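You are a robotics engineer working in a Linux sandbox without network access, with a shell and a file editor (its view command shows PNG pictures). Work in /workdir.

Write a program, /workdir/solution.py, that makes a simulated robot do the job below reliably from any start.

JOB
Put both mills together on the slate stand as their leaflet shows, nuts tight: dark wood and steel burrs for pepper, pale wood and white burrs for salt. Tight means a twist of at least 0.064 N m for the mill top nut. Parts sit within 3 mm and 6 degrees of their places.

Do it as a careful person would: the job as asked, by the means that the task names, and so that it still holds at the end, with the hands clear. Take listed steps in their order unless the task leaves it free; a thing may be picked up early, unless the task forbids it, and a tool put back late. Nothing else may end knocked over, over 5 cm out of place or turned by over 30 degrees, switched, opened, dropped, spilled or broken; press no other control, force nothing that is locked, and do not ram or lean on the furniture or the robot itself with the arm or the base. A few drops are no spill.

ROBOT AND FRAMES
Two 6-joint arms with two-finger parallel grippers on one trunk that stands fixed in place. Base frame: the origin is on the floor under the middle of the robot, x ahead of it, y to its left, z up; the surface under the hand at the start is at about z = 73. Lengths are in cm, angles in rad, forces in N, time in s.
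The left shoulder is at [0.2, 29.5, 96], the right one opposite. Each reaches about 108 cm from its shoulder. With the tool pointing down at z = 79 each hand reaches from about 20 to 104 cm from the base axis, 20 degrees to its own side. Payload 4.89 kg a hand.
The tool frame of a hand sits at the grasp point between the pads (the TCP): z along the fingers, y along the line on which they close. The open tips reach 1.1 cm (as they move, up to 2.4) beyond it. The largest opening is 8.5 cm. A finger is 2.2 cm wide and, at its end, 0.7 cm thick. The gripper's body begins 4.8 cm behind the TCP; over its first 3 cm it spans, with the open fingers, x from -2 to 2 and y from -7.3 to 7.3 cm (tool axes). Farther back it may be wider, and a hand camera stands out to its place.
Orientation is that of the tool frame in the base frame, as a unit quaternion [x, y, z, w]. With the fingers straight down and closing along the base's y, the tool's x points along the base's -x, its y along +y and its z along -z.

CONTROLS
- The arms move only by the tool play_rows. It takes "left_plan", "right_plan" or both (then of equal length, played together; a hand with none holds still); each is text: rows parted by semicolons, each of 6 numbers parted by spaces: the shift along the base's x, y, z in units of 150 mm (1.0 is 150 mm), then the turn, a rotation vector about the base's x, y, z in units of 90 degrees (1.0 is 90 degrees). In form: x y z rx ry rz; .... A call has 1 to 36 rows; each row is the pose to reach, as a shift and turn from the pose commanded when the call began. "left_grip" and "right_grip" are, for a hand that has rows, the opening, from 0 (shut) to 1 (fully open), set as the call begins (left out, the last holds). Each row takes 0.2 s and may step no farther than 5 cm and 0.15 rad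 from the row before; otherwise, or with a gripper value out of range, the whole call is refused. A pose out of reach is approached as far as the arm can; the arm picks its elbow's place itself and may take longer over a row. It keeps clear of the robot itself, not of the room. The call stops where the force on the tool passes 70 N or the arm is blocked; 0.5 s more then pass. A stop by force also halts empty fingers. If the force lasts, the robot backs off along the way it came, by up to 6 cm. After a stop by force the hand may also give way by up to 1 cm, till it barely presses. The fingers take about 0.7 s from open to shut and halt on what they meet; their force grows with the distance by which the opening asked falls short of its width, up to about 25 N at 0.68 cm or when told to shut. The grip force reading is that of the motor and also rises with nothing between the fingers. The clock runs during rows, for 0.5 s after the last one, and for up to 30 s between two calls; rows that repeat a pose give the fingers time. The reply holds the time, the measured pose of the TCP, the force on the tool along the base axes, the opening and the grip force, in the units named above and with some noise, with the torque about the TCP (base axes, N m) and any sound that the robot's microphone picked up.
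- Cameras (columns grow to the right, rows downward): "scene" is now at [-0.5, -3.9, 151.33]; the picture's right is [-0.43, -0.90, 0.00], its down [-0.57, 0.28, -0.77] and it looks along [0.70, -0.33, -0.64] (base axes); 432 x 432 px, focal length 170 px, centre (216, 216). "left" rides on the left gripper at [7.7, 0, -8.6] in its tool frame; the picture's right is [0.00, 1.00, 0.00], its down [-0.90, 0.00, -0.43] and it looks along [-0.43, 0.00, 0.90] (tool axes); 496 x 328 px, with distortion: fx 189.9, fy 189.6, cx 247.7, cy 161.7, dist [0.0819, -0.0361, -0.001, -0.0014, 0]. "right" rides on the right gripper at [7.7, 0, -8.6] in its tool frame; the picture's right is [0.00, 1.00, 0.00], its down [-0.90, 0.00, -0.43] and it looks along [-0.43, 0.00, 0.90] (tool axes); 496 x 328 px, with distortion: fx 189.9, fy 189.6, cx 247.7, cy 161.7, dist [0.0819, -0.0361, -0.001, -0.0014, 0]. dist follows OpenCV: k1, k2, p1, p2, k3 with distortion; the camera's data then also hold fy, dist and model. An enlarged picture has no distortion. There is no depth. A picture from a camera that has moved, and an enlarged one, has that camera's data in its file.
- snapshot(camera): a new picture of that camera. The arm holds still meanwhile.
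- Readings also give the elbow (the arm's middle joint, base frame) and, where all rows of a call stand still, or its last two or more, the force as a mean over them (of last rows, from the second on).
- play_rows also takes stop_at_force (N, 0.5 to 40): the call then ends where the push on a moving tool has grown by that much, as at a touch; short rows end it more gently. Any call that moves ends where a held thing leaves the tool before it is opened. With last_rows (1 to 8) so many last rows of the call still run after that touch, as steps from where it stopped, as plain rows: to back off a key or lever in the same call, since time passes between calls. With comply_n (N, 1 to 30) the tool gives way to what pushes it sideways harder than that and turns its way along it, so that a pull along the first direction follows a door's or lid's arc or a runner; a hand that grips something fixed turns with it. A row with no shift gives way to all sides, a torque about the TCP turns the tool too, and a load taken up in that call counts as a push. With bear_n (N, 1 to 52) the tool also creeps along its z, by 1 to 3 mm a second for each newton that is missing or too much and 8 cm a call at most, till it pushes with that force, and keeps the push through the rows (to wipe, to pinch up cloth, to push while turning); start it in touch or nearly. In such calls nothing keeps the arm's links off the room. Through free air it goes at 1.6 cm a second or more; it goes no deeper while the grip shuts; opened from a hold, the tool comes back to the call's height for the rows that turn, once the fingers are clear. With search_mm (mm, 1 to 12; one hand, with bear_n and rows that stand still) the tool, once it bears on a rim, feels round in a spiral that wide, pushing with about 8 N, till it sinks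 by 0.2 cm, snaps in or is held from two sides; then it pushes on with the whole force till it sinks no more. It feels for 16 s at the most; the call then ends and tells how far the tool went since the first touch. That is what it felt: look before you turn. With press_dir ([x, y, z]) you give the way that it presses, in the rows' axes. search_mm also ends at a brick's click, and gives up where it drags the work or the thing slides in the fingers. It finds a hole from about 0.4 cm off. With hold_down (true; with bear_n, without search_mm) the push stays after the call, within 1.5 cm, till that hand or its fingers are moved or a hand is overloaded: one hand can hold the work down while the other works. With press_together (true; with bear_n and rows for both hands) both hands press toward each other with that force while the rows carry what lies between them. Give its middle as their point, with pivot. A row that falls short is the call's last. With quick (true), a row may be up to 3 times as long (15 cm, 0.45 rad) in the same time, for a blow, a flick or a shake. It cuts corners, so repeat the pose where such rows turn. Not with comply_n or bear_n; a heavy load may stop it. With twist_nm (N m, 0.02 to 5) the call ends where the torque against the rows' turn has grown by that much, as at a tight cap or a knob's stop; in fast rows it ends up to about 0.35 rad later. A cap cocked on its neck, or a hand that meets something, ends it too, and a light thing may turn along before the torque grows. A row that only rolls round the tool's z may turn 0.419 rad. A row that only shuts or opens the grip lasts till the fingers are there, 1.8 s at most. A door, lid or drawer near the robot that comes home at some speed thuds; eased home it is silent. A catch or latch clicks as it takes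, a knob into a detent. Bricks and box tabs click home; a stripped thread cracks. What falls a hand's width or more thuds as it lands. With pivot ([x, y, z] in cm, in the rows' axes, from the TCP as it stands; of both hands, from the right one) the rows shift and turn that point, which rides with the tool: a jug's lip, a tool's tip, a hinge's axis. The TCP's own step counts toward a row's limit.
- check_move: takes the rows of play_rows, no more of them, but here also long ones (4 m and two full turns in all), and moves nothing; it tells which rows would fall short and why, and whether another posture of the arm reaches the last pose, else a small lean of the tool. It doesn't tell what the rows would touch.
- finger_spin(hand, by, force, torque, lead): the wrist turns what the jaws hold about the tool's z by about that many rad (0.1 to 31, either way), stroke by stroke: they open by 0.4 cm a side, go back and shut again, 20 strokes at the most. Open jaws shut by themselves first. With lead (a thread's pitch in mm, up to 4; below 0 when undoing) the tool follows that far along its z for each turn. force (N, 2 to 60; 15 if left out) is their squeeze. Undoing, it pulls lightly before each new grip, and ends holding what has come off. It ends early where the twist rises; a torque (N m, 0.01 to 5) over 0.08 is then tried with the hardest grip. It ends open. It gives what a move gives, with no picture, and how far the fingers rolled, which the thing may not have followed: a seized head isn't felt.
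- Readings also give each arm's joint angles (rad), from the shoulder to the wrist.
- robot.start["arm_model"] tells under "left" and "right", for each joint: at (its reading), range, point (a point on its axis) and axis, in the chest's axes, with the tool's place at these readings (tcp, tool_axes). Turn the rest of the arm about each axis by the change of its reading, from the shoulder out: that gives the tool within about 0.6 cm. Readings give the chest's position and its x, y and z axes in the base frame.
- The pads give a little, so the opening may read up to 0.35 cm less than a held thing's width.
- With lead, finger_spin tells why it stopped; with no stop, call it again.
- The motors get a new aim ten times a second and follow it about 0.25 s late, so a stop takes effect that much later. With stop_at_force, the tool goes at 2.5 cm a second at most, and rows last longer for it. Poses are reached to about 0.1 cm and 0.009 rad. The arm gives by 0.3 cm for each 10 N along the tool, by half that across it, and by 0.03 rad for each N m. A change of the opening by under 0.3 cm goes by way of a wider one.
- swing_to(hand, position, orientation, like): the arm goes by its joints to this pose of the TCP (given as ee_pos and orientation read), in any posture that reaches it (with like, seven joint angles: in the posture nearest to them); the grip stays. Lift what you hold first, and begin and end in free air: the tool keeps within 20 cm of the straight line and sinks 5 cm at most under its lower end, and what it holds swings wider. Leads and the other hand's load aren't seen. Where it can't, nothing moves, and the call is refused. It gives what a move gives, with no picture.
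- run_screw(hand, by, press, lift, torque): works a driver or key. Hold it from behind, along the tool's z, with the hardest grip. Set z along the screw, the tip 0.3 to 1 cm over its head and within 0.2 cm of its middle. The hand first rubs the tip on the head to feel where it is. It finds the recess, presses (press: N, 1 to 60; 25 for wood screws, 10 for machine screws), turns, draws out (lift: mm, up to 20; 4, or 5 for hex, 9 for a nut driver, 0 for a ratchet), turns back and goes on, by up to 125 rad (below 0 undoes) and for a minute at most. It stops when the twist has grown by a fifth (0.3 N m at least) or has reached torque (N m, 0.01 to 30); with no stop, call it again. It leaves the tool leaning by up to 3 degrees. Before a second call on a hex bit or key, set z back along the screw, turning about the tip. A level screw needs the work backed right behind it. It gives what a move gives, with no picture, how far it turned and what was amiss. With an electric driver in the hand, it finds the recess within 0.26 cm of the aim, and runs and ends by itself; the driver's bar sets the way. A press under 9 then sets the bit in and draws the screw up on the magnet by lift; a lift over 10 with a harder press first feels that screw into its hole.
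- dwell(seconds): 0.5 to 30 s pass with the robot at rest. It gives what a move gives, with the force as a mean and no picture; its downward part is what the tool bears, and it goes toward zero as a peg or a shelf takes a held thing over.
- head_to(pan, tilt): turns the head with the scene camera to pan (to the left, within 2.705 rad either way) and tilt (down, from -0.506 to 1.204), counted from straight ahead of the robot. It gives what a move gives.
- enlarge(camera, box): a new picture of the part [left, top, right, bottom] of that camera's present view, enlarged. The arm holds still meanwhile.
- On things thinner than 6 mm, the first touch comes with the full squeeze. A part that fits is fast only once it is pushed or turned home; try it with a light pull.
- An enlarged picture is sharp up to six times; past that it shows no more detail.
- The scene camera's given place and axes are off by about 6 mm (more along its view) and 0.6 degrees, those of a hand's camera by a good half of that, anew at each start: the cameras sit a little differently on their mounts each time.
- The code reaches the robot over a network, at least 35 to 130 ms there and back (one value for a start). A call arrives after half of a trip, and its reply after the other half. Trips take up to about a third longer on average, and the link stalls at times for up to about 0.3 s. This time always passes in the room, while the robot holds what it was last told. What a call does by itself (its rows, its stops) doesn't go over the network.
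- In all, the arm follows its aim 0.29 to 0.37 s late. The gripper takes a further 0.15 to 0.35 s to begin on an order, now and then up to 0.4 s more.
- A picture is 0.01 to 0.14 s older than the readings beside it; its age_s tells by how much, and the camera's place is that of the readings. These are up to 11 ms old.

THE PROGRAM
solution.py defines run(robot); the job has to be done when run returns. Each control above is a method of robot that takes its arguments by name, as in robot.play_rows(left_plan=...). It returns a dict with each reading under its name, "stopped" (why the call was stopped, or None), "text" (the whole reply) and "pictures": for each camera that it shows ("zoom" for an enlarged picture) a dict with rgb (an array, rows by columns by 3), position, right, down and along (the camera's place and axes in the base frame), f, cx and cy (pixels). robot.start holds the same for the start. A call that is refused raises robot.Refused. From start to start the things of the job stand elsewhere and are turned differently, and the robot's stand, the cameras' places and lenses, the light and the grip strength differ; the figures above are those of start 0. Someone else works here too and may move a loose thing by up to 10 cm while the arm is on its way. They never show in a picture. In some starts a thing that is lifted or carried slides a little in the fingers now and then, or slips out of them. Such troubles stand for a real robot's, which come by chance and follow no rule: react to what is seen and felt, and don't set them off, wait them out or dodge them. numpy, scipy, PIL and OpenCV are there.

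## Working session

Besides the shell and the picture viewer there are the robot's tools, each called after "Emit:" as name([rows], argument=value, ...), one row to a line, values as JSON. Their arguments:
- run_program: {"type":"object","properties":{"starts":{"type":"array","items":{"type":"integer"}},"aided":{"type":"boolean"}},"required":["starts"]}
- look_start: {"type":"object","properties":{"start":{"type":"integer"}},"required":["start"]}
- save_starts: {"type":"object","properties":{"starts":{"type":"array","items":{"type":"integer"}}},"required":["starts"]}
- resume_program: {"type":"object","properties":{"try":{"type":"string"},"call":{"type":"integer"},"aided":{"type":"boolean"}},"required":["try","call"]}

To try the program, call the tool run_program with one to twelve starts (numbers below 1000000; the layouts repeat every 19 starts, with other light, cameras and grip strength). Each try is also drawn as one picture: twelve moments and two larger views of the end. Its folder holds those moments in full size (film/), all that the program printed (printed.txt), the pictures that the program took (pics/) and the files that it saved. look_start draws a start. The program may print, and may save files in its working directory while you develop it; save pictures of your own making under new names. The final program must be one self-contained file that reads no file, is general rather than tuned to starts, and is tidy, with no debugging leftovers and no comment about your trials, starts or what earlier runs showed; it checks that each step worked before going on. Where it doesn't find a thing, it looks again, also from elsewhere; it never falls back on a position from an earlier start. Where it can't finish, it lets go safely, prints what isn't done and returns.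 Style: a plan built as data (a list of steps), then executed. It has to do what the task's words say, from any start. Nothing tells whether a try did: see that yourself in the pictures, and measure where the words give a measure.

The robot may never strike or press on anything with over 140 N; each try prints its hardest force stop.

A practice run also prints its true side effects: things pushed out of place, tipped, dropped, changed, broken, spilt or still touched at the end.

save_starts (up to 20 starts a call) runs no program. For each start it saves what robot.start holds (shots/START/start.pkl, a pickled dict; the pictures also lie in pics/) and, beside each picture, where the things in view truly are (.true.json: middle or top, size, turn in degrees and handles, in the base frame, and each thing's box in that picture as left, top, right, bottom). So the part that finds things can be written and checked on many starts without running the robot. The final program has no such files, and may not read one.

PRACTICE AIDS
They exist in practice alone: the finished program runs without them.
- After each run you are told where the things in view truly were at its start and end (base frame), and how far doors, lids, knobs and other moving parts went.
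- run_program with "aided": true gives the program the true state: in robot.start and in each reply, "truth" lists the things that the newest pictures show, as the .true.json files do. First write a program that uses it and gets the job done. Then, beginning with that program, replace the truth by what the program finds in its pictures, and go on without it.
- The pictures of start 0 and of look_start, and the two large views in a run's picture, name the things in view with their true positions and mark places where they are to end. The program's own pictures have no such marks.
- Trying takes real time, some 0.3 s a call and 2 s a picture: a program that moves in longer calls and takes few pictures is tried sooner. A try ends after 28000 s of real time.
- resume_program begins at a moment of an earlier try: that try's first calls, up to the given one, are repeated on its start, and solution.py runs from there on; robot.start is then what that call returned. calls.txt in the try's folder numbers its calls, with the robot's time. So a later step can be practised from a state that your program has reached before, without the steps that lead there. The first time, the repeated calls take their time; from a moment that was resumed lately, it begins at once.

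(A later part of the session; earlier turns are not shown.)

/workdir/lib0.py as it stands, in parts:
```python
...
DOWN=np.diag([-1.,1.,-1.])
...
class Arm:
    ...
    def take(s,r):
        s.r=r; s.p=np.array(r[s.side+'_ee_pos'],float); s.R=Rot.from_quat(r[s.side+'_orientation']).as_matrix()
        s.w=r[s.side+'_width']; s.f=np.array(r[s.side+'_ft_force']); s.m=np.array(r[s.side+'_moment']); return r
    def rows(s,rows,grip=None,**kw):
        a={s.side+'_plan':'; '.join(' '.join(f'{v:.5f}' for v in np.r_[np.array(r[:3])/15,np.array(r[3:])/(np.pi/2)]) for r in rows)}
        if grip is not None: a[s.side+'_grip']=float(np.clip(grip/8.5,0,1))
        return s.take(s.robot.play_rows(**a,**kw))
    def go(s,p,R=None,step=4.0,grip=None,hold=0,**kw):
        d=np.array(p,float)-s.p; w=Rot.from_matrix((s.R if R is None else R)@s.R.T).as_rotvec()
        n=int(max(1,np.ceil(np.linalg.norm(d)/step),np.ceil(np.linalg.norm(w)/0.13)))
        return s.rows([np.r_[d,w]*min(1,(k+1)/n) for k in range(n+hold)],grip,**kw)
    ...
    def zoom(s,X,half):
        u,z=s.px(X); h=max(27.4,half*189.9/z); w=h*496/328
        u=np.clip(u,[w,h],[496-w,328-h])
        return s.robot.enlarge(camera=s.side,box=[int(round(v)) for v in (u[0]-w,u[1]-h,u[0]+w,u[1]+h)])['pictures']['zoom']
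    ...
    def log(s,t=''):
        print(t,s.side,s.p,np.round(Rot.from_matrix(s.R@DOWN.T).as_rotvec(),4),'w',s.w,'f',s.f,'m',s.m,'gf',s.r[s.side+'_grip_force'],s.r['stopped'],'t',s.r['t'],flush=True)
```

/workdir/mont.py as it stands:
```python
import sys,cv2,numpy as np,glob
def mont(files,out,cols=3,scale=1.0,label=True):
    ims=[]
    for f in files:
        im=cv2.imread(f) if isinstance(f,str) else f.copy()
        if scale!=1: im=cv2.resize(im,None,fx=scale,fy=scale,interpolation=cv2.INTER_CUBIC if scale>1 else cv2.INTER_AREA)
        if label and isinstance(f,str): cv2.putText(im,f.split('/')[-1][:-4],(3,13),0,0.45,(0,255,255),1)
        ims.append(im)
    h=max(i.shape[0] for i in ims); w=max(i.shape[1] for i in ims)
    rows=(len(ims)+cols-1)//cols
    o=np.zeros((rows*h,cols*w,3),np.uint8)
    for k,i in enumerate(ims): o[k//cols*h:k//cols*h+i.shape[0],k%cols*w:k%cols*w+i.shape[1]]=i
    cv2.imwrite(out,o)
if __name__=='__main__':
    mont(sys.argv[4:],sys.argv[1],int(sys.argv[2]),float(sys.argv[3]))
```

```bash
cd /workdir; head -34 runs/004_start0/printed.txt | cut -c1-75; python3 - <<'E'
import glob
from mont import mont
f=sorted(glob.glob('runs/004_start0/pics/*zoom.png'))
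mont([f[i] for i in (2,5,8,1,4,7,0,3,6)],'/tmp/a.png',3,1.2)
mont(f[9:]+sorted(glob.glob('runs/004_start0/pics/*right.png'))[1:],'/tmp/b.png',2,1.5)
E
```

```text
 right [ 64.56 -20.16 104.83] [-0.002  -0.5137 -0.004 ] w 8.51 f [ 0.5  0.5
 right [ 68.43 -31.64  90.32] [ 0.0061 -0.603   0.0041] w 8.51 f [0.3 0.3 0
[0, 0, 0] right [ 55.29 -30.06  95.06] [-0.004 -0.006  0.002] w 8.51 f [-0.
[0, 0, 0] right [ 54.95 -29.87  94.91] [0.    0.004 0.002] w 8.51 f [ 0.8 -
[0, 0, 0] right [ 54.98 -30.05  95.01] [0.    0.004 0.002] w 8.51 f [ 0.1  
[0.1, 0, 0] right [ 55.14 -29.94  95.06] [-0.006 -0.004 -0.006] w 8.51 f [ 
[0.1, 0, 0] right [ 55.09 -30.05  95.04] [0.008 0.    0.002] w 8.51 f [ 0.3
[0, 0, 0] right [ 55.03 -30.    94.95] [-0.006 -0.006  0.002] w 8.51 f [-0.
[0, 0, 0] right [ 54.96 -30.08  94.94] [0.    0.004 0.002] w 8.51 f [ 0.2 -
[0, 0.1, 0] right [ 54.94 -29.83  94.95] [ 0.     0.004 -0.008] w 8.51 f [-
[0, 0.1, 0] right [ 55.05 -29.9   94.95] [0.008 0.    0.002] w 8.51 f [ 0. 
[0, 0, 0] right [ 55.01 -30.    95.06] [-0.006 -0.006  0.002] w 8.51 f [ 0.
[0, 0, 0] right [ 55.   -29.99  95.06] [0.    0.004 0.002] w 8.51 f [-0.3  
[0, 0, -3] right [ 54.94 -29.93  91.95] [0.    0.004 0.002] w 8.51 f [-0.2 
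[0, 0, -3] right [ 54.97 -29.97  91.94] [ 0.004 -0.008 -0.008] w 8.51 f [ 0
[0, 0, -3] right [ 55.09 -30.01  91.93] [0.    0.004 0.002] w 8.51 f [-0.2 
dn right [ 55.18 -30.04  91.53] [0.    0.004 0.002] w 8.51 f [-1.1 -0.1  0.
dn right [ 55.15 -30.12  91.11] [0.    0.004 0.002] w 8.51 f [-0.6  0.4  0.
dn right [ 55.15 -30.14  90.52] [0.    0.004 0.002] w 8.51 f [-0.4 -0.4 -1.
dn right [ 55.03 -30.08  90.08] [0.    0.004 0.002] w 8.51 f [-0.3  0.2  0.
dn right [ 55.03 -30.07  89.6 ] [0.    0.004 0.002] w 8.51 f [-0.6  0.4  0.
dn right [ 55.02 -30.07  89.16] [0.    0.004 0.002] w 8.51 f [-0.3 -0.4  0.
x right [ 55.02 -30.07  89.17] [0.    0.004 0.002] w 8.51 f [0.1 0.7 0.2] m
x right [ 55.13 -30.12  89.16] [0.    0.004 0.002] w 8.51 f [-0.5 -0.4 -0.1
x right [ 55.12 -30.12  89.16] [0.    0.004 0.002] w 8.51 f [0.3 0.  0.2] m
x right [ 55.12 -30.12  89.16] [0.    0.004 0.002] w 8.51 f [ 0.2  0.  -0.2
x right [ 55.12 -30.12  89.16] [0.    0.004 0.002] w 8.51 f [ 0.1  0.4 -0.2
x right [ 55.26 -30.07  89.17] [0.    0.004 0.002] w 8.51 f [ 0.2 -0.2  0.3
-x right [ 55.21 -30.17  89.17] [0.    0.004 0.002] w 8.51 f [-0.3  0.  -0.
-x right [ 55.19 -30.17  89.05] [0.    0.004 0.002] w 8.51 f [ 0.1 -0.4 -0.
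-x right [ 55.16 -30.04  89.07] [0.    0.004 0.002] w 8.51 f [ 0.9 -0.3 -0.
-x right [ 55.11 -30.13  89.05] [0.    0.004 0.002] w 8.51 f [ 0.6  0.6 -0.
-x right [ 55.16 -30.02  89.07] [0.    0.004 0.002] w 8.51 f [-0.2 -0.6  0.
-x right [ 55.01 -30.08  89.05] [0.    0.004 0.002] w 8.51 f [ 0.2 -0.5  0.
```

View /tmp/a.png

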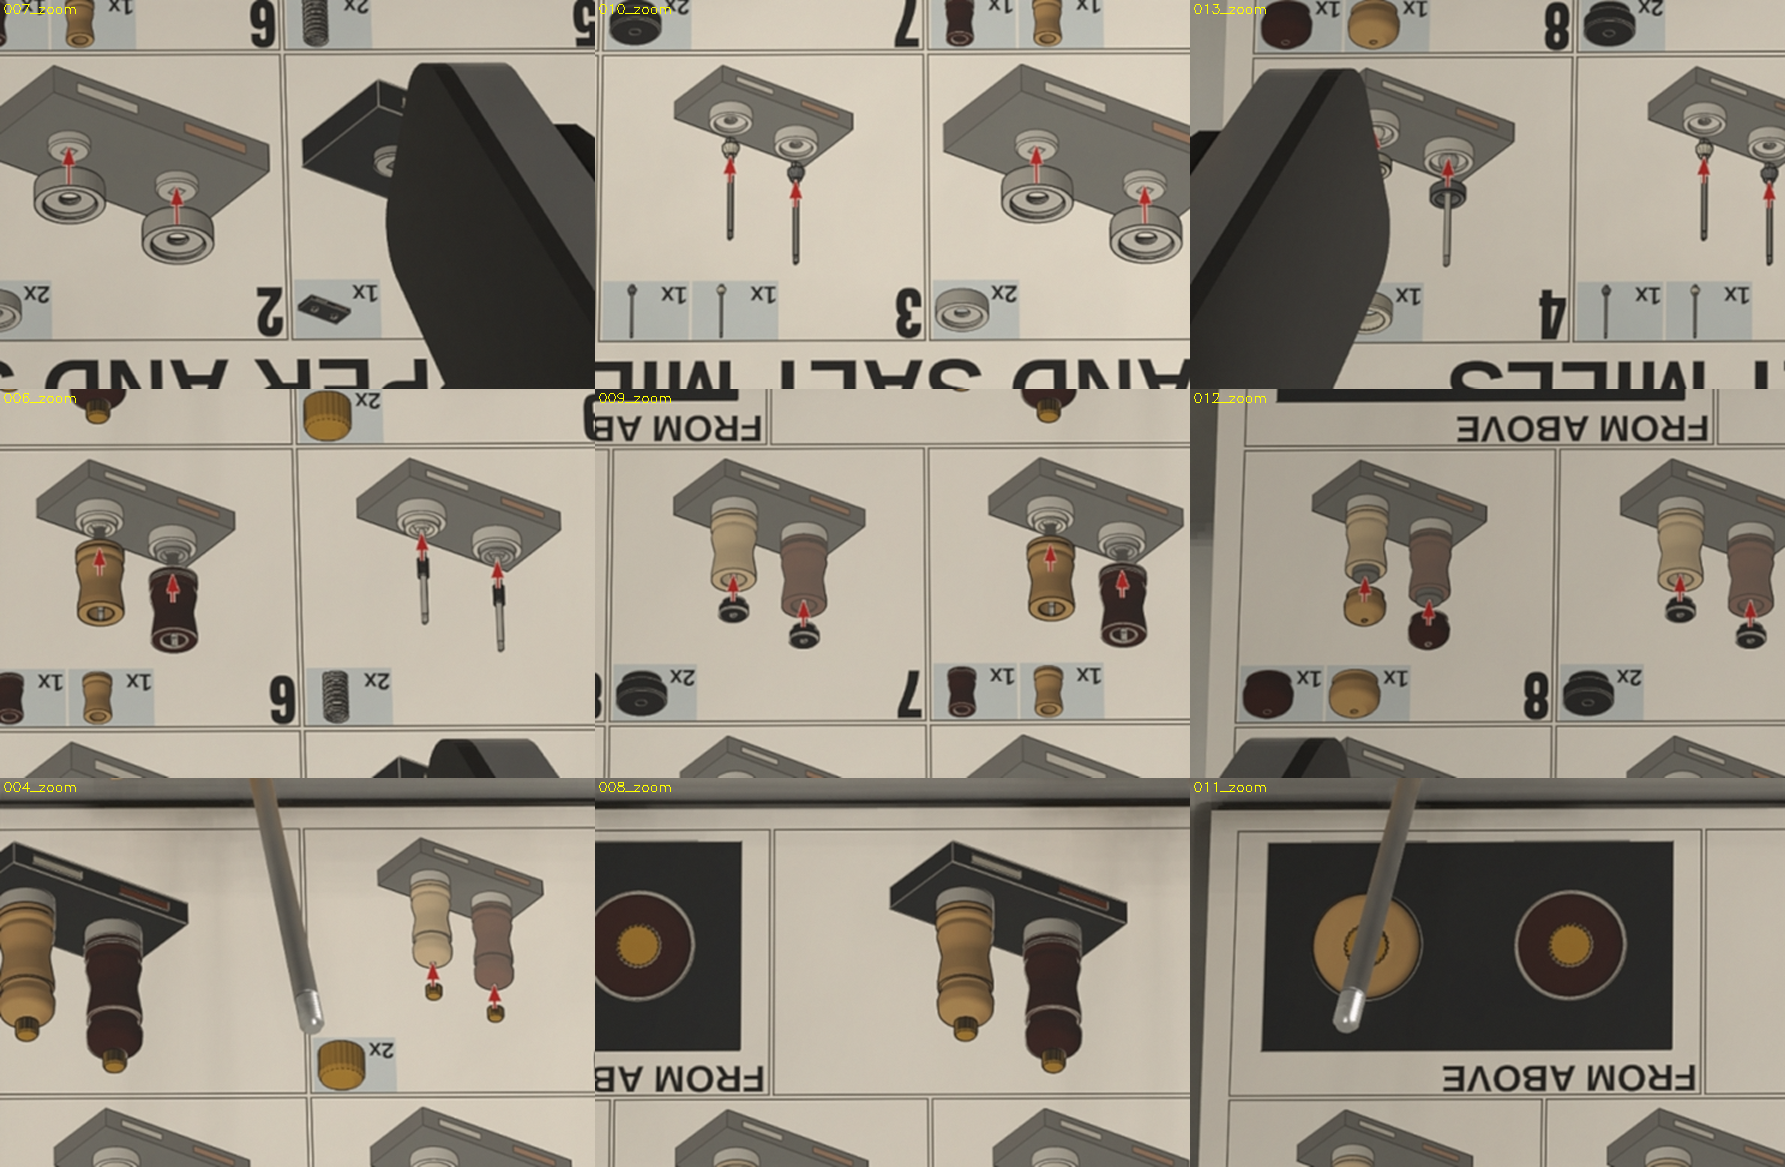

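View /tmp/b.png

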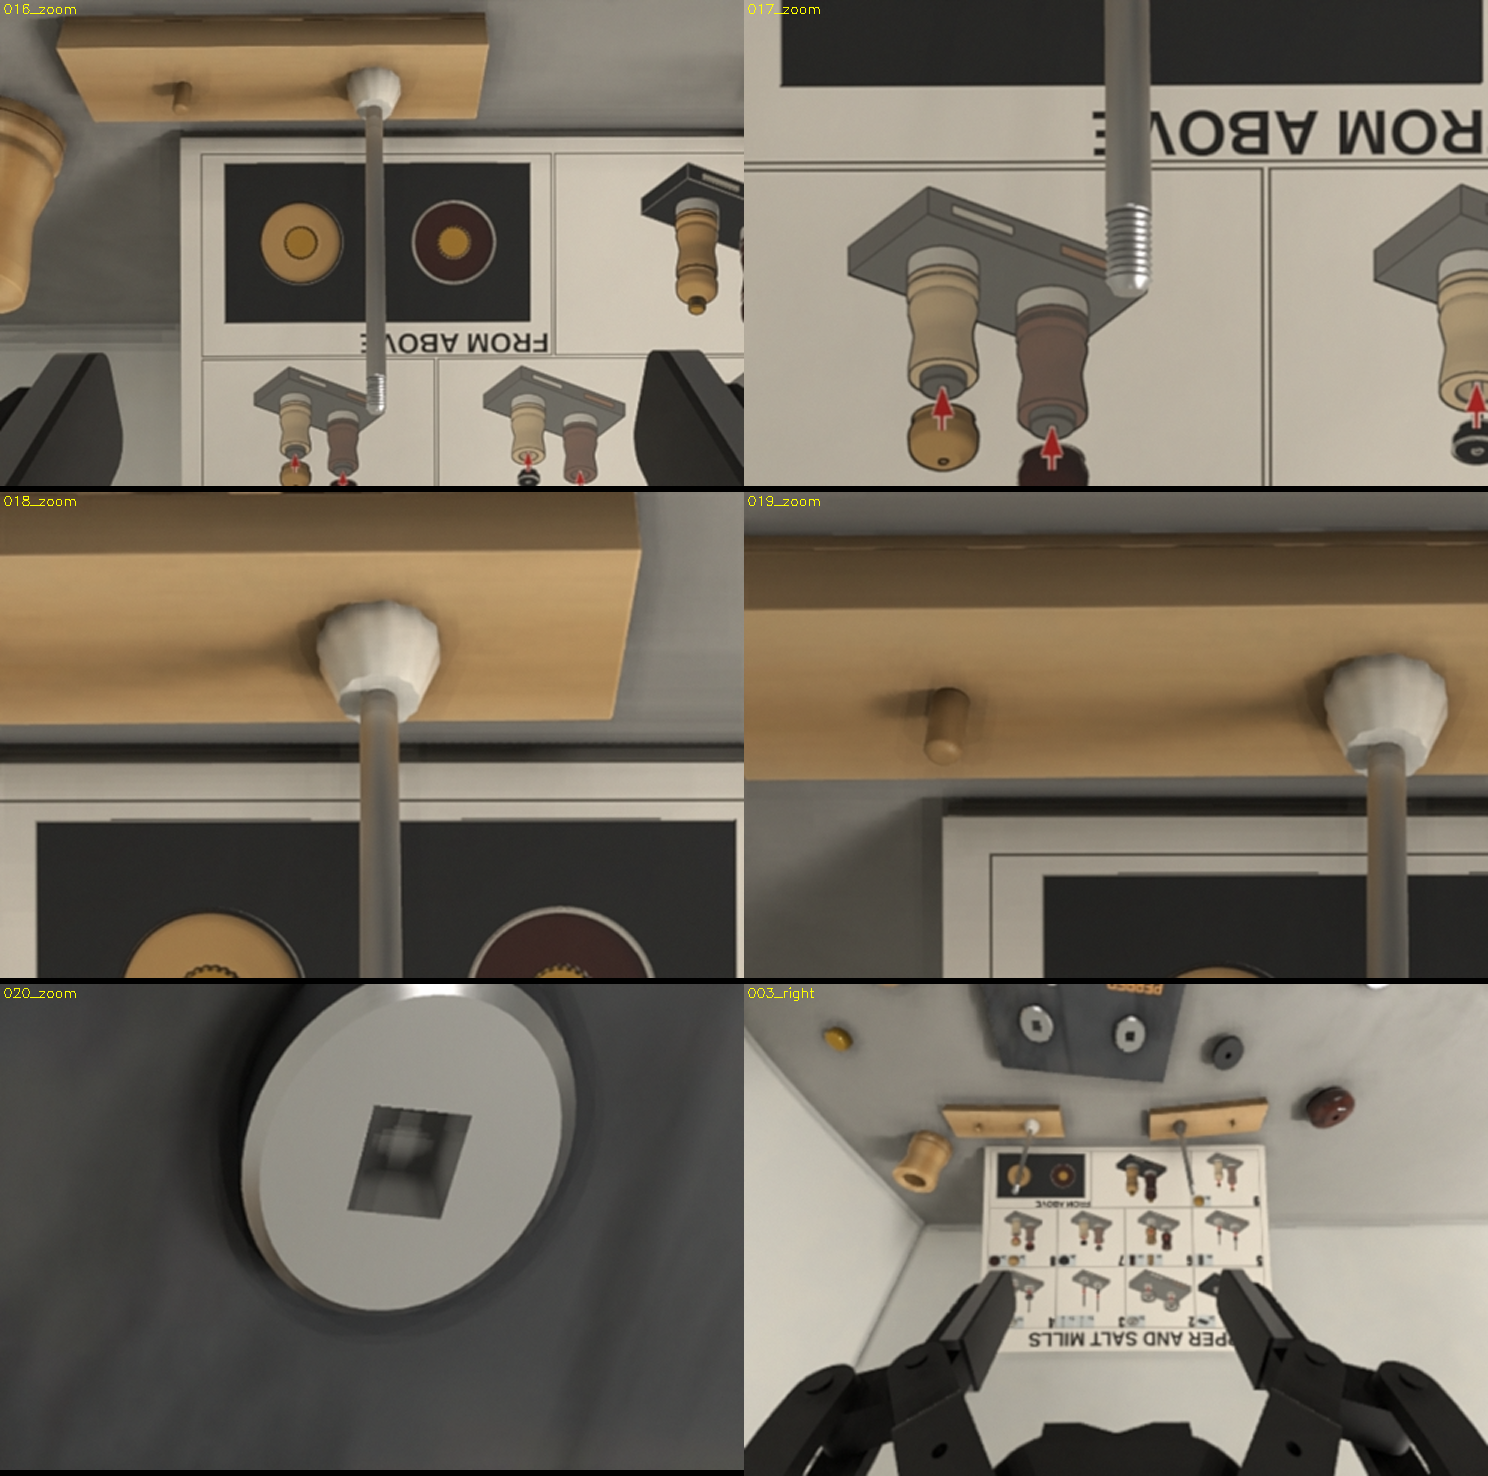

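```bash
cd /workdir; cat > tools.py <<'E'
import json,cv2,numpy as np,glob
def load(f):
    d=json.load(open(f[:-4]+'.json')); d={k:(np.array(v,float) if isinstance(v,list) else v) for k,v in d.items()}
    d['rgb']=cv2.imread(f)[:,:,::-1].copy(); return d
def ray(p,u,v):
    x,y=(u-p['cx'])/p['f'],(v-p['cy'])/p.get('fy',p['f'])
    if 'dist' in p: x,y=cv2.undistortPoints(np.array([[[x,y]]],float),np.eye(3),p['dist']).ravel()
    return p['along']+x*p['right']+y*p['down']
def at(p,u,v,z,ax=2):
    r=ray(p,u,v); return p['position']+r*(z-p['position'][ax])/r[ax]
def tri(obs):
    A=np.zeros((3,3));b=np.zeros(3)
    for p,u,v in obs:
        r=ray(p,u,v); r/=np.linalg.norm(r); M=np.eye(3)-np.outer(r,r); A+=M; b+=M@p['position']
    return np.linalg.solve(A,b)
np.set_printoptions(precision=3,suppress=True,linewidth=160)
E
python3 - <<'E'
from tools import *
p=load('runs/004_start0/pics/020_zoom.png')
for u,v in [(374,1105),(472,1116),(441,1219),(347,1209),(243,1180),(575,1100),(380,1310),(255,1180),(562,1110)]:
    print(at(p,u/1.5,(v-984)/1.5,76.2))
p=load('runs/003_start0/pics/004_zoom.png')
for u,v,z in [(973,252,76.2),(1249,277,76.2),(817,98,75.4),(1380,147,75.4),(1406,392,75.4),(898,349,75.4),(1426,363,73),(1405,133,73)]:
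    print(at(p,(u-744)/1.5,v/1.5,z))
p=load('runs/004_start0/pics/003_right.png')
print('leaflet bottom',at(p,(985-744)/1.5,(1147-984)/1.5,73.2),at(p,(1265-744)/1.5,(1148-984)/1.5,73.2))
print('corner',at(p,(922-744)/1.5,(1225-984)/1.5,73),at(p,(745-744)/1.5,(1065-984)/1.5,73),at(p,(1480-744)/1.5,(1225-984)/1.5,73))
q=load('runs/003_start0/pics/002_zoom.png')
print('leaflet top right',tri([(p,(973-744)/1.5,(1353-984)/1.5),(q,1154/3,81/3)]))
p=load('runs/004_start0/pics/018_zoom.png')
for u,v in [(316,650),(440,650),(360,900),(402,900),(340,700),(420,700)]: print(at(p,u/1.5,(v-492)/1.5,78.1,0))
p=load('runs/004_start0/pics/017_zoom.png')
for u,v in [(1105,100),(1150,100),(1106,215),(1151,215),(1128,297),(1117,290),(1141,290)]: print(at(p,(u-744)/1.5,v/1.5,78.1,0))
E
cat > e2.py <<'E'
def run(robot):
    L=Arm(robot,'left'); Rt=Arm(robot,'right')
    L.go([45,35,105]); Rt.take(L.r)
    Rt.go([66,-28,95],DOWN)
    Rt.go([66,-28,82],DOWN)
    for k in range(14):
        Rt.rows([[0.03 if k<8 else 0,0,0,0,0,0]]); Rt.log('x')
        robot.enlarge(camera='right',box=[200,100,296,164])
    for k in range(3):
        Rt.rows([[0,0,0,0,0,0]]*8); Rt.log('x')
        robot.enlarge(camera='right',box=[200,100,296,164])
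    Rt.rows([[0,0,0,0,0,0]]*4,1.0)
    robot.snapshot(camera='right')
    for w in (0.0,2,3.6,5,8.5):
        Rt.rows([[0,0,0,0,0,0]],w); Rt.log('grip')
        robot.snapshot(camera='right')
E
cat lib0.py e2.py > solution.py
```

```text
[ 65.255 -28.281  76.2  ]
[ 65.342 -27.396  76.2  ]
[ 66.22  -27.474  76.2  ]
[ 66.133 -28.363  76.2  ]
[ 65.882 -29.357  76.2  ]
[ 65.211 -26.52   76.2  ]
[ 67.071 -27.876  76.2  ]
[ 65.882 -29.248  76.2  ]
[ 65.292 -26.612  76.2  ]
[ 66.093 -27.632  76.2  ]
[ 67.027 -18.534  76.2  ]
[ 60.989 -31.434  75.4  ]
[ 62.645 -13.514  75.4  ]
[ 72.107 -14.447  75.4  ]
[ 70.291 -32.513  75.4  ]
[ 72.258 -14.653  73.   ]
[ 62.917 -13.7    73.   ]
leaflet bottom [ 82.811 -40.087  73.2  ] [83.18   2.551 73.2  ]
corner [103.527 -60.775  73.   ] [ 70.903 -63.944  73.   ] [104.049  55.483  73.   ]
leaflet top right [101.845 -42.241  98.551]
[ 78.1   -32.612  74.432]
[ 78.1   -30.6    74.431]
[ 78.1   -31.881  79.284]
[ 78.1   -31.26   79.284]
[ 78.1   -32.213  75.476]
[ 78.1   -30.94   75.476]
[ 78.1   -31.857  84.097]
[ 78.1   -31.258  84.098]
[ 78.1   -31.84   85.695]
[ 78.1   -31.261  85.696]
[ 78.1   -31.561  86.767]
[ 78.1   -31.699  86.677]
[ 78.1   -31.397  86.678]
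```

Emit:
run_program(starts=[0])

```text
start 0: the program ran to its end; ended at 36 s after 49 calls; force stops 0; side effects: none; picture: runs/005_start0/film.png
truly, at the start (base frame, cm): slate mill stand middle [66.5, -23.3, 74.6], turned -96.0 degrees; foot ring middle [60.2, -4.5, 73.8], turned -52.0 degrees; steel burr shaft middle [78.4, -11.5, 80.3], turned -85.0 degrees; steel burr ring middle [62.4, 4.5, 73.6], turned -76.0 degrees; burr spring middle [55.8, 13.3, 73.6], turned 3.0 degrees; pepper mill body middle [52.5, 3.9, 76.8], turned 72.0 degrees; top bearing middle [69.6, -7.7, 73.8], turned 70.0 degrees; pepper mill head middle [76.5, 7.4, 74.7], turned -17.0 degrees; foot ring middle [41.5, -46.5, 73.8], turned 132.0 degrees; ceramic burr shaft middle [78.1, -31.7, 80.3], turned -90.0 degrees; ceramic burr ring middle [56.3, -20.7, 73.6], turned -128.0 degrees; burr spring middle [51.7, -56.2, 74.1], turned -77.0 degrees; salt mill body middle [82.7, -47.6, 76.8], turned 177.0 degrees; top bearing middle [55.9, -49.3, 73.8], turned 117.0 degrees; salt mill head middle [60.9, -40.5, 74.7], turned -41.0 degrees; mill top nut middle [49.4, -23.1, 73.8], turned 92.0 degrees
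truly, at the end (base frame, cm): slate mill stand middle [66.5, -23.3, 74.6], turned -96.0 degrees; foot ring middle [60.2, -4.5, 73.8], turned -52.0 degrees; steel burr shaft middle [78.4, -11.5, 80.3], turned -85.0 degrees; steel burr ring middle [62.4, 4.5, 73.6], turned -76.0 degrees; burr spring middle [55.8, 13.3, 73.6], turned 3.0 degrees; pepper mill body middle [52.5, 3.9, 76.8], turned 72.0 degrees; top bearing middle [69.6, -7.7, 73.8], turned 70.0 degrees; pepper mill head middle [76.5, 7.4, 74.7], turned -17.0 degrees; foot ring middle [41.5, -46.5, 73.8], turned 132.0 degrees; ceramic burr shaft middle [78.1, -31.7, 80.3], turned -90.0 degrees; ceramic burr ring middle [56.3, -20.7, 73.6], turned -128.0 degrees; salt mill body middle [82.7, -47.6, 76.8], turned 177.0 degrees; top bearing middle [55.9, -49.3, 73.8], turned 117.0 degrees; salt mill head middle [60.9, -40.5, 74.7], turned -41.0 degrees; mill top nut middle [49.4, -23.1, 73.8], turned 92.0 degrees; mill top nut middle [68.3, -49.8, 73.8], turned -103.0 degrees
-0.004  0.   ] w 8.51 f [-0.2  0.8  0. ] m [ 0.01  0.   -0.01] gf 0.0 None t 8.0
x right [ 66.19 -27.62  81.89] [ 0.004 -0.004  0.   ] w 8.51 f [-0.3  0.2  0.3] m [-0.01  0.   -0.01] gf 0.1 None t 8.9
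x right [ 66.19 -27.62  81.89] [ 0.004 -0.004  0.   ] w 8.51 f [ 0.2  1.1 -1. ] m [-0.02  0.02 -0.02] gf 0.0 None t 9.8
x right [ 66.28 -27.68  82.01] [ 0.004 -0.004  0.   ] w 8.51 f [-0.1 -0.3  0. ] m [-0.01 -0.01  0.  ] gf 0.1 None t 10.8
x right [ 66.28 -27.67  82.  ] [ 0.004 -0.004  0.   ] w 8.51 f [ 0.3 -0.5 -0.1] m [-0.02 -0.01  0.  ] gf 0.1 None t 11.7
x right [ 66.38 -27.71  81.99] [ 0.004 -0.004  0.   ] w 8.51 f [-0.2  0.2 -0.5] m [-0.01  0.01  0.  ] gf 0.0 None t 12.7
x right [ 66.45 -27.73  81.9 ] [ 0.004 -0.004  0.   ] w 8.51 f [-0.2 -0.9 -0.3] m [0.01 0.   0.02] gf 0.1 None t 13.6
x right [ 66.46 -27.74  81.9 ] [ 0.004 -0.004  0.   ] w 8.51 f [-0.4  0.2 -0.8] m [ 0.02 -0.03  0.01] gf 0.2 None t 14.6
x right [ 66.46 -27.74  81.9 ] [ 0.004 -0.004  0.   ] w 8.51 f [-0.4  0.   0.2] m [ 0.01 -0.01  0.  ] gf 0.1 None t 15.5
x right [ 66.46 -27.74  81.9 ] [ 0.004 -0.004  0.   ] w 8.51 f [-0.2 -0.1  0.2] m [0.01 0.01 0.  ] gf 0.0 None t 16.4
x right [ 66.46 -27.74  81.9 ] [ 0.004 -0.004  0.   ] w 8.51 f [ 0.4  0.4 -0.6] m [ 0.04 -0.03  0.01] gf 0.0 None t 17.4
x right [ 66.46 -27.74  81.9 ] [ 0.004 -0.004  0.   ] w 8.51 f [-0.8  1.  -0.6] m [-0.03  0.01 -0.02] gf 0.0 None t 18.3
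x right [ 66.46 -27.74  81.9 ] [ 0.004 -0.004  0.   ] w 8.51 f [ 0.3 -0.4 -0.3] m [ 0.02 -0.01 -0.01] gf 0.0 None t 19.3
x right [ 66.46 -27.74  81.9 ] [ 0.004 -0.004  0.   ] w 8.51 f [-0.1 -0.8  0.1] m [-0.02  0.01 -0.02] gf 0.1 None t 21.6
x right [ 66.46 -27.74  81.9 ] [ 0.004 -0.004  0.   ] w 8.51 f [ 0.2 -0.2 -0.4] m [-0.02  0.   -0.01] gf 0.1 None t 23.9
x right [ 66.46 -27.74  81.9 ] [ 0.004 -0.004  0.   ] w 8.51 f [-0.6  0.2 -0.5] m [-0.02 -0.01 -0.01] gf 0.1 None t 26.3
grip right [ 66.46 -27.74  81.9 ] [ 0.004 -0.004  0.   ] w 0.01 f [-0.3 -0.2  0.3] m [-0.02  0.01  0.01] gf 17.8 None t 30.0
grip right [ 66.46 -27.74  81.9 ] [ 0.004 -0.004  0.   ] w 2.01 f [-0.5  0.6  0.6] m [0.03 0.01 0.01] gf 0.1 None t 31.5
grip right [ 66.46 -27.74  81.9 ] [ 0.004 -0.004  0.   ] w 3.59 f [-0.3 -0.6  0.1] m [0.   0.02 0.03] gf 0.1 None t 32.8
grip right [ 66.46 -27.74  81.9 ] [ 0.004 -0.004  0.   ] w 4.99 f [-0.1 -0.3  0. ] m [0.03 0.01 0.03] gf 0.1 None t 34.2
grip right [ 66.46 -27.74  81.9 ] [ 0.004 -0.004  0.   ] w 8.46 f [ 0.2 -0.5 -0.4] m [ 0.   -0.01 -0.01] gf 0.0 None t 35.7
```

```bash
cd /workdir; python3 - <<'E'
from tools import *
from mont import mont
fs=sorted(glob.glob('runs/005_start0/pics/*zoom.png'))
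for f in fs:
    p=load(f); g=cv2.GaussianBlur(p['rgb'].mean(2).astype(np.float32),(0,0),1)
    m=(g>110).astype(np.uint8); n,l,st,c=cv2.connectedComponentsWithStats(m)
    k=1+np.argmax(st[1:,4]); 
    print(p['position'],p['along'],c[k],at(p,*c[k],76.2))
mont([fs[0],fs[-1]]+sorted(glob.glob('runs/005_start0/pics/*right.png'))[2:],'/tmp/a.png',3,1.2)
E
```

```text
[ 58.43 -27.71  90.62] [ 0.432  0.004 -0.902] [339.051 109.012] [ 61.955 -26.26   76.2  ]
[ 58.54 -27.8   90.51] [ 0.432  0.004 -0.902] [339.075 109.327] [ 62.039 -26.363  76.2  ]
[ 58.48 -27.64  90.51] [ 0.432  0.004 -0.902] [327.676 135.629] [ 62.388 -26.357  76.2  ]
[ 58.48 -27.65  90.51] [ 0.432  0.004 -0.902] [234.206 289.351] [ 64.923 -27.787  76.2  ]
[ 58.57 -27.68  90.6 ] [ 0.432  0.004 -0.902] [341.66  120.078] [ 62.257 -26.185  76.2  ]
[ 58.57 -27.68  90.6 ] [ 0.432  0.004 -0.902] [341.446 119.912] [ 62.254 -26.188  76.2  ]
[ 58.67 -27.73  90.6 ] [ 0.432  0.004 -0.902] [239.627 282.327] [ 65.024 -27.778  76.2  ]
[ 58.77 -27.77  90.48] [ 0.431  0.004 -0.902] [328.419 122.024] [ 62.447 -26.487  76.2  ]
[ 58.76 -27.77  90.49] [ 0.432  0.004 -0.902] [330.309 121.394] [ 62.437 -26.458  76.2  ]
[ 58.76 -27.76  90.49] [ 0.432  0.004 -0.902] [341.408 113.959] [ 62.325 -26.287  76.2  ]
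[ 58.76 -27.76  90.49] [ 0.432  0.004 -0.902] [328.986 121.905] [ 62.445 -26.468  76.2  ]
[ 58.76 -27.76  90.49] [ 0.432  0.004 -0.902] [342.177 110.919] [ 62.279 -26.278  76.2  ]
[ 58.76 -27.76  90.49] [ 0.432  0.004 -0.902] [339.834 115.835] [ 62.353 -26.309  76.2  ]
[ 58.76 -27.76  90.49] [ 0.432  0.004 -0.902] [342.802 106.776] [ 62.217 -26.271  76.2  ]
[ 58.76 -27.76  90.49] [ 0.432  0.004 -0.902] [366.192  91.376] [ 61.989 -25.936  76.2  ]
[ 58.76 -27.76  90.49] [ 0.432  0.004 -0.902] [332.762 120.659] [ 62.426 -26.412  76.2  ]
[ 58.76 -27.76  90.49] [ 0.432  0.004 -0.902] [341.598  91.771] [ 61.995 -26.298  76.2  ]
```

View /tmp/a.png

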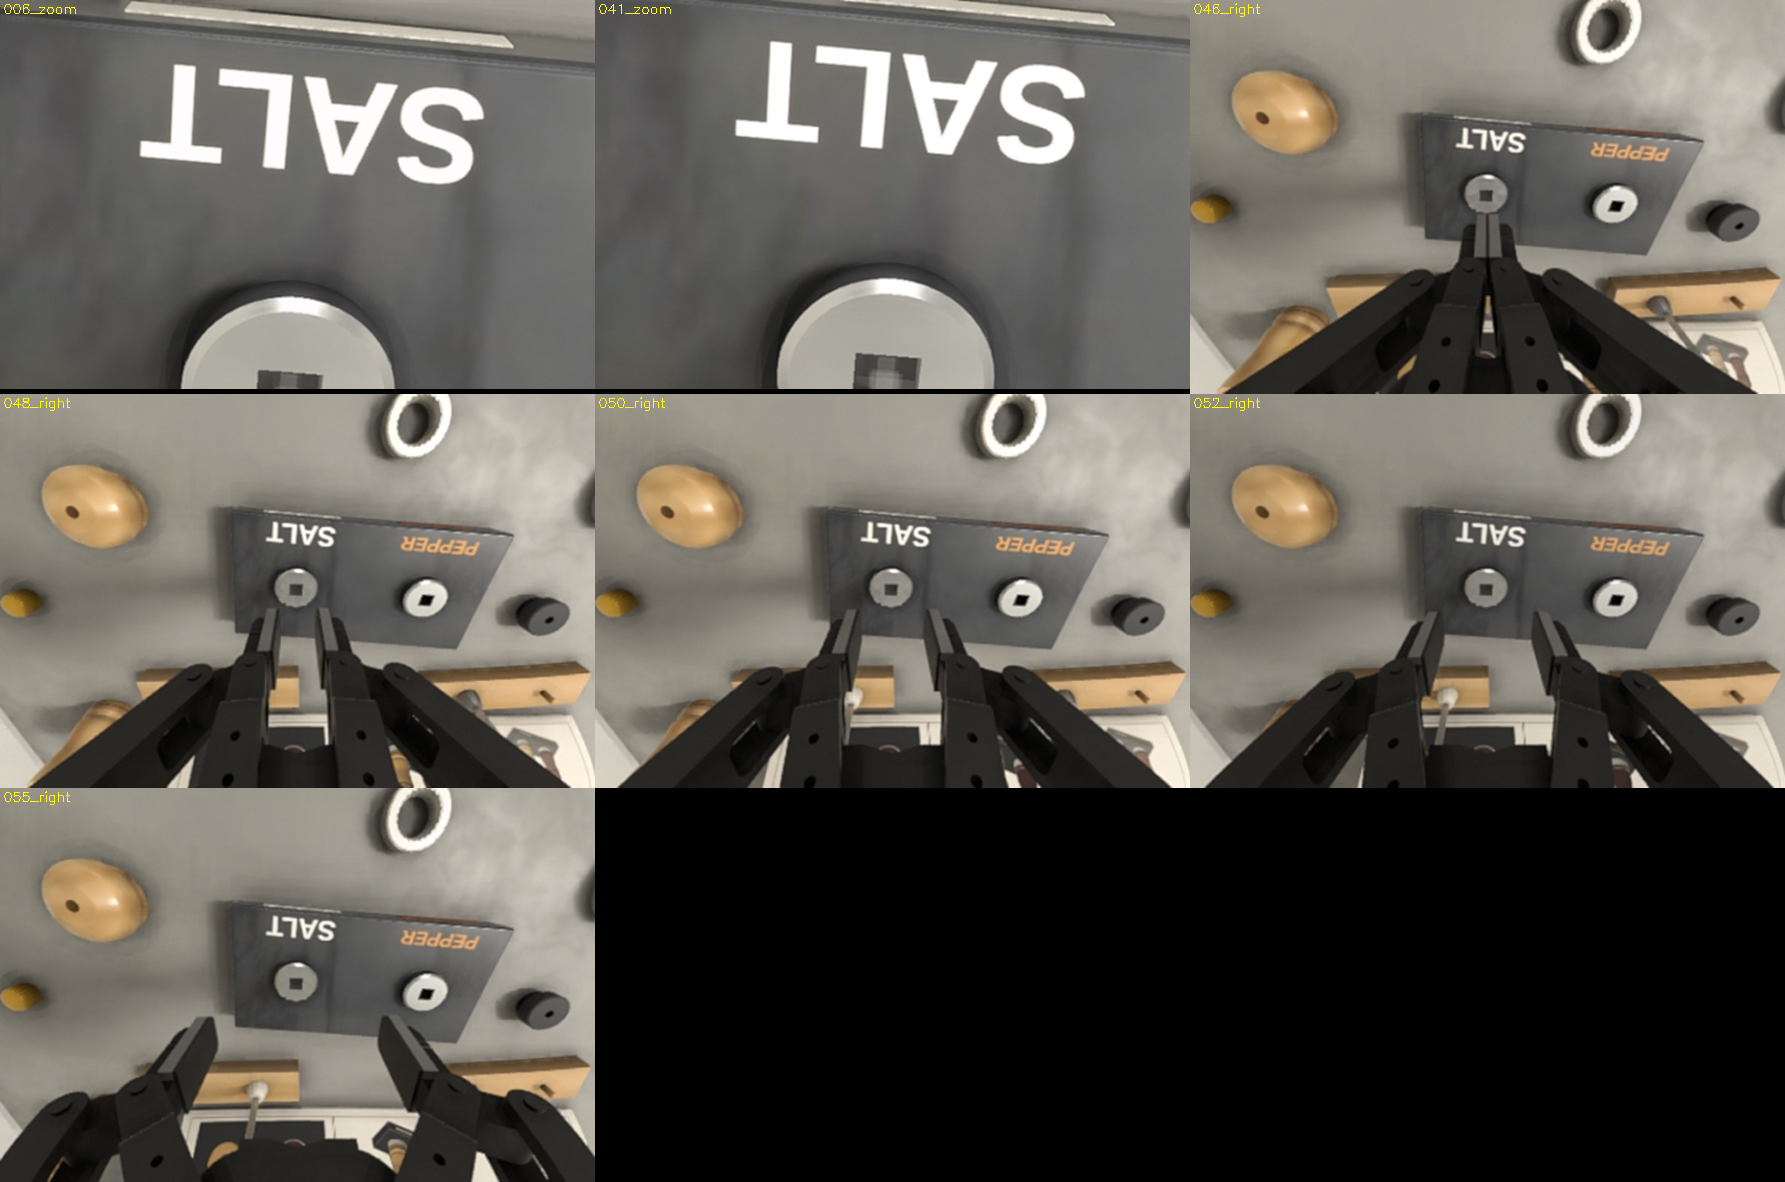

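```bash
cd /workdir; python3 - <<'E'
from tools import *
fs=sorted(glob.glob('runs/005_start0/pics/*zoom.png'))
for f in fs:
    p=load(f); g=cv2.GaussianBlur(p['rgb'].mean(2).astype(np.float32),(0,0),1)
    m=(g>190).astype(np.uint8); n,l,st,c=cv2.connectedComponentsWithStats(m)
    k=min(range(1,n),key=lambda k:np.hypot(*(c[k]-[365,100])))
    print(p['position'],p['age_s'],c[k],at(p,*c[k],75.4))
E
```

```text
[ 58.43 -27.71  90.62] 0.049 [364.863 111.577] [ 62.192 -25.768  75.4  ]
[ 58.54 -27.8   90.51] 0.055 [368.659 108.084] [ 62.215 -25.818  75.4  ]
[ 58.48 -27.64  90.51] 0.027 [360.294 110.634] [ 62.206 -25.787  75.4  ]
[ 58.48 -27.65  90.51] 0.032 [360.17 110.65] [ 62.205 -25.797  75.4  ]
[ 58.57 -27.68  90.6 ] 0.037 [362.656 103.372] [ 62.195 -25.782  75.4  ]
[ 58.57 -27.68  90.6 ] 0.043 [362.537 103.564] [ 62.198 -25.784  75.4  ]
[ 58.67 -27.73  90.6 ] 0.025 [365.801  97.972] [ 62.212 -25.787  75.4  ]
[ 58.77 -27.77  90.48] 0.03 [369.465  93.885] [ 62.209 -25.792  75.4  ]
[ 58.76 -27.77  90.49] 0.036 [369.331  93.759] [ 62.207 -25.793  75.4  ]
[ 58.76 -27.76  90.49] 0.041 [369.364  93.643] [ 62.205 -25.782  75.4  ]
[ 58.76 -27.76  90.49] 0.046 [369.293  93.743] [ 62.207 -25.783  75.4  ]
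[ 58.76 -27.76  90.49] 0.052 [369.387  93.714] [ 62.206 -25.782  75.4  ]
[ 58.76 -27.76  90.49] 0.024 [369.372  93.713] [ 62.206 -25.782  75.4  ]
[ 58.76 -27.76  90.49] 0.029 [369.402  93.724] [ 62.206 -25.782  75.4  ]
[ 58.76 -27.76  90.49] 0.033 [369.403  93.746] [ 62.207 -25.782  75.4  ]
[ 58.76 -27.76  90.49] 0.026 [369.308  93.721] [ 62.206 -25.783  75.4  ]
[ 58.76 -27.76  90.49] 0.04 [369.418  93.725] [ 62.206 -25.781  75.4  ]
```

```bash
cd /workdir; cat > e3.py <<'E'
def run(robot):
    L=Arm(robot,'left'); Rt=Arm(robot,'right')
    L.go([45,35,105]); Rt.take(L.r)
    Rt.go([50,-25,98],DOWN)
    rng=np.random.default_rng(1)
    c=Rt.p.copy(); out=[]
    for k in range(90):
        sc=[0.05,0.5,3][k//30]
        d=rng.normal(size=3)*sc*0.5-0.3*(c-[50,-25,98])*(sc>1)
        d*=min(1,4.8/np.linalg.norm(d))
        Rt.rows([np.r_[d,0,0,0]]*(1 if k%30<15 else 4)); c=c+d
        out.append(np.r_[d,Rt.p-c,Rt.r['t']])
    np.save('res.npy',np.array(out))
    for box in ([0,0,248,164],[0,80,248,244]): robot.enlarge(camera='right',box=box)
E
cat lib0.py e3.py > solution.py
```

```text
(no output)
```

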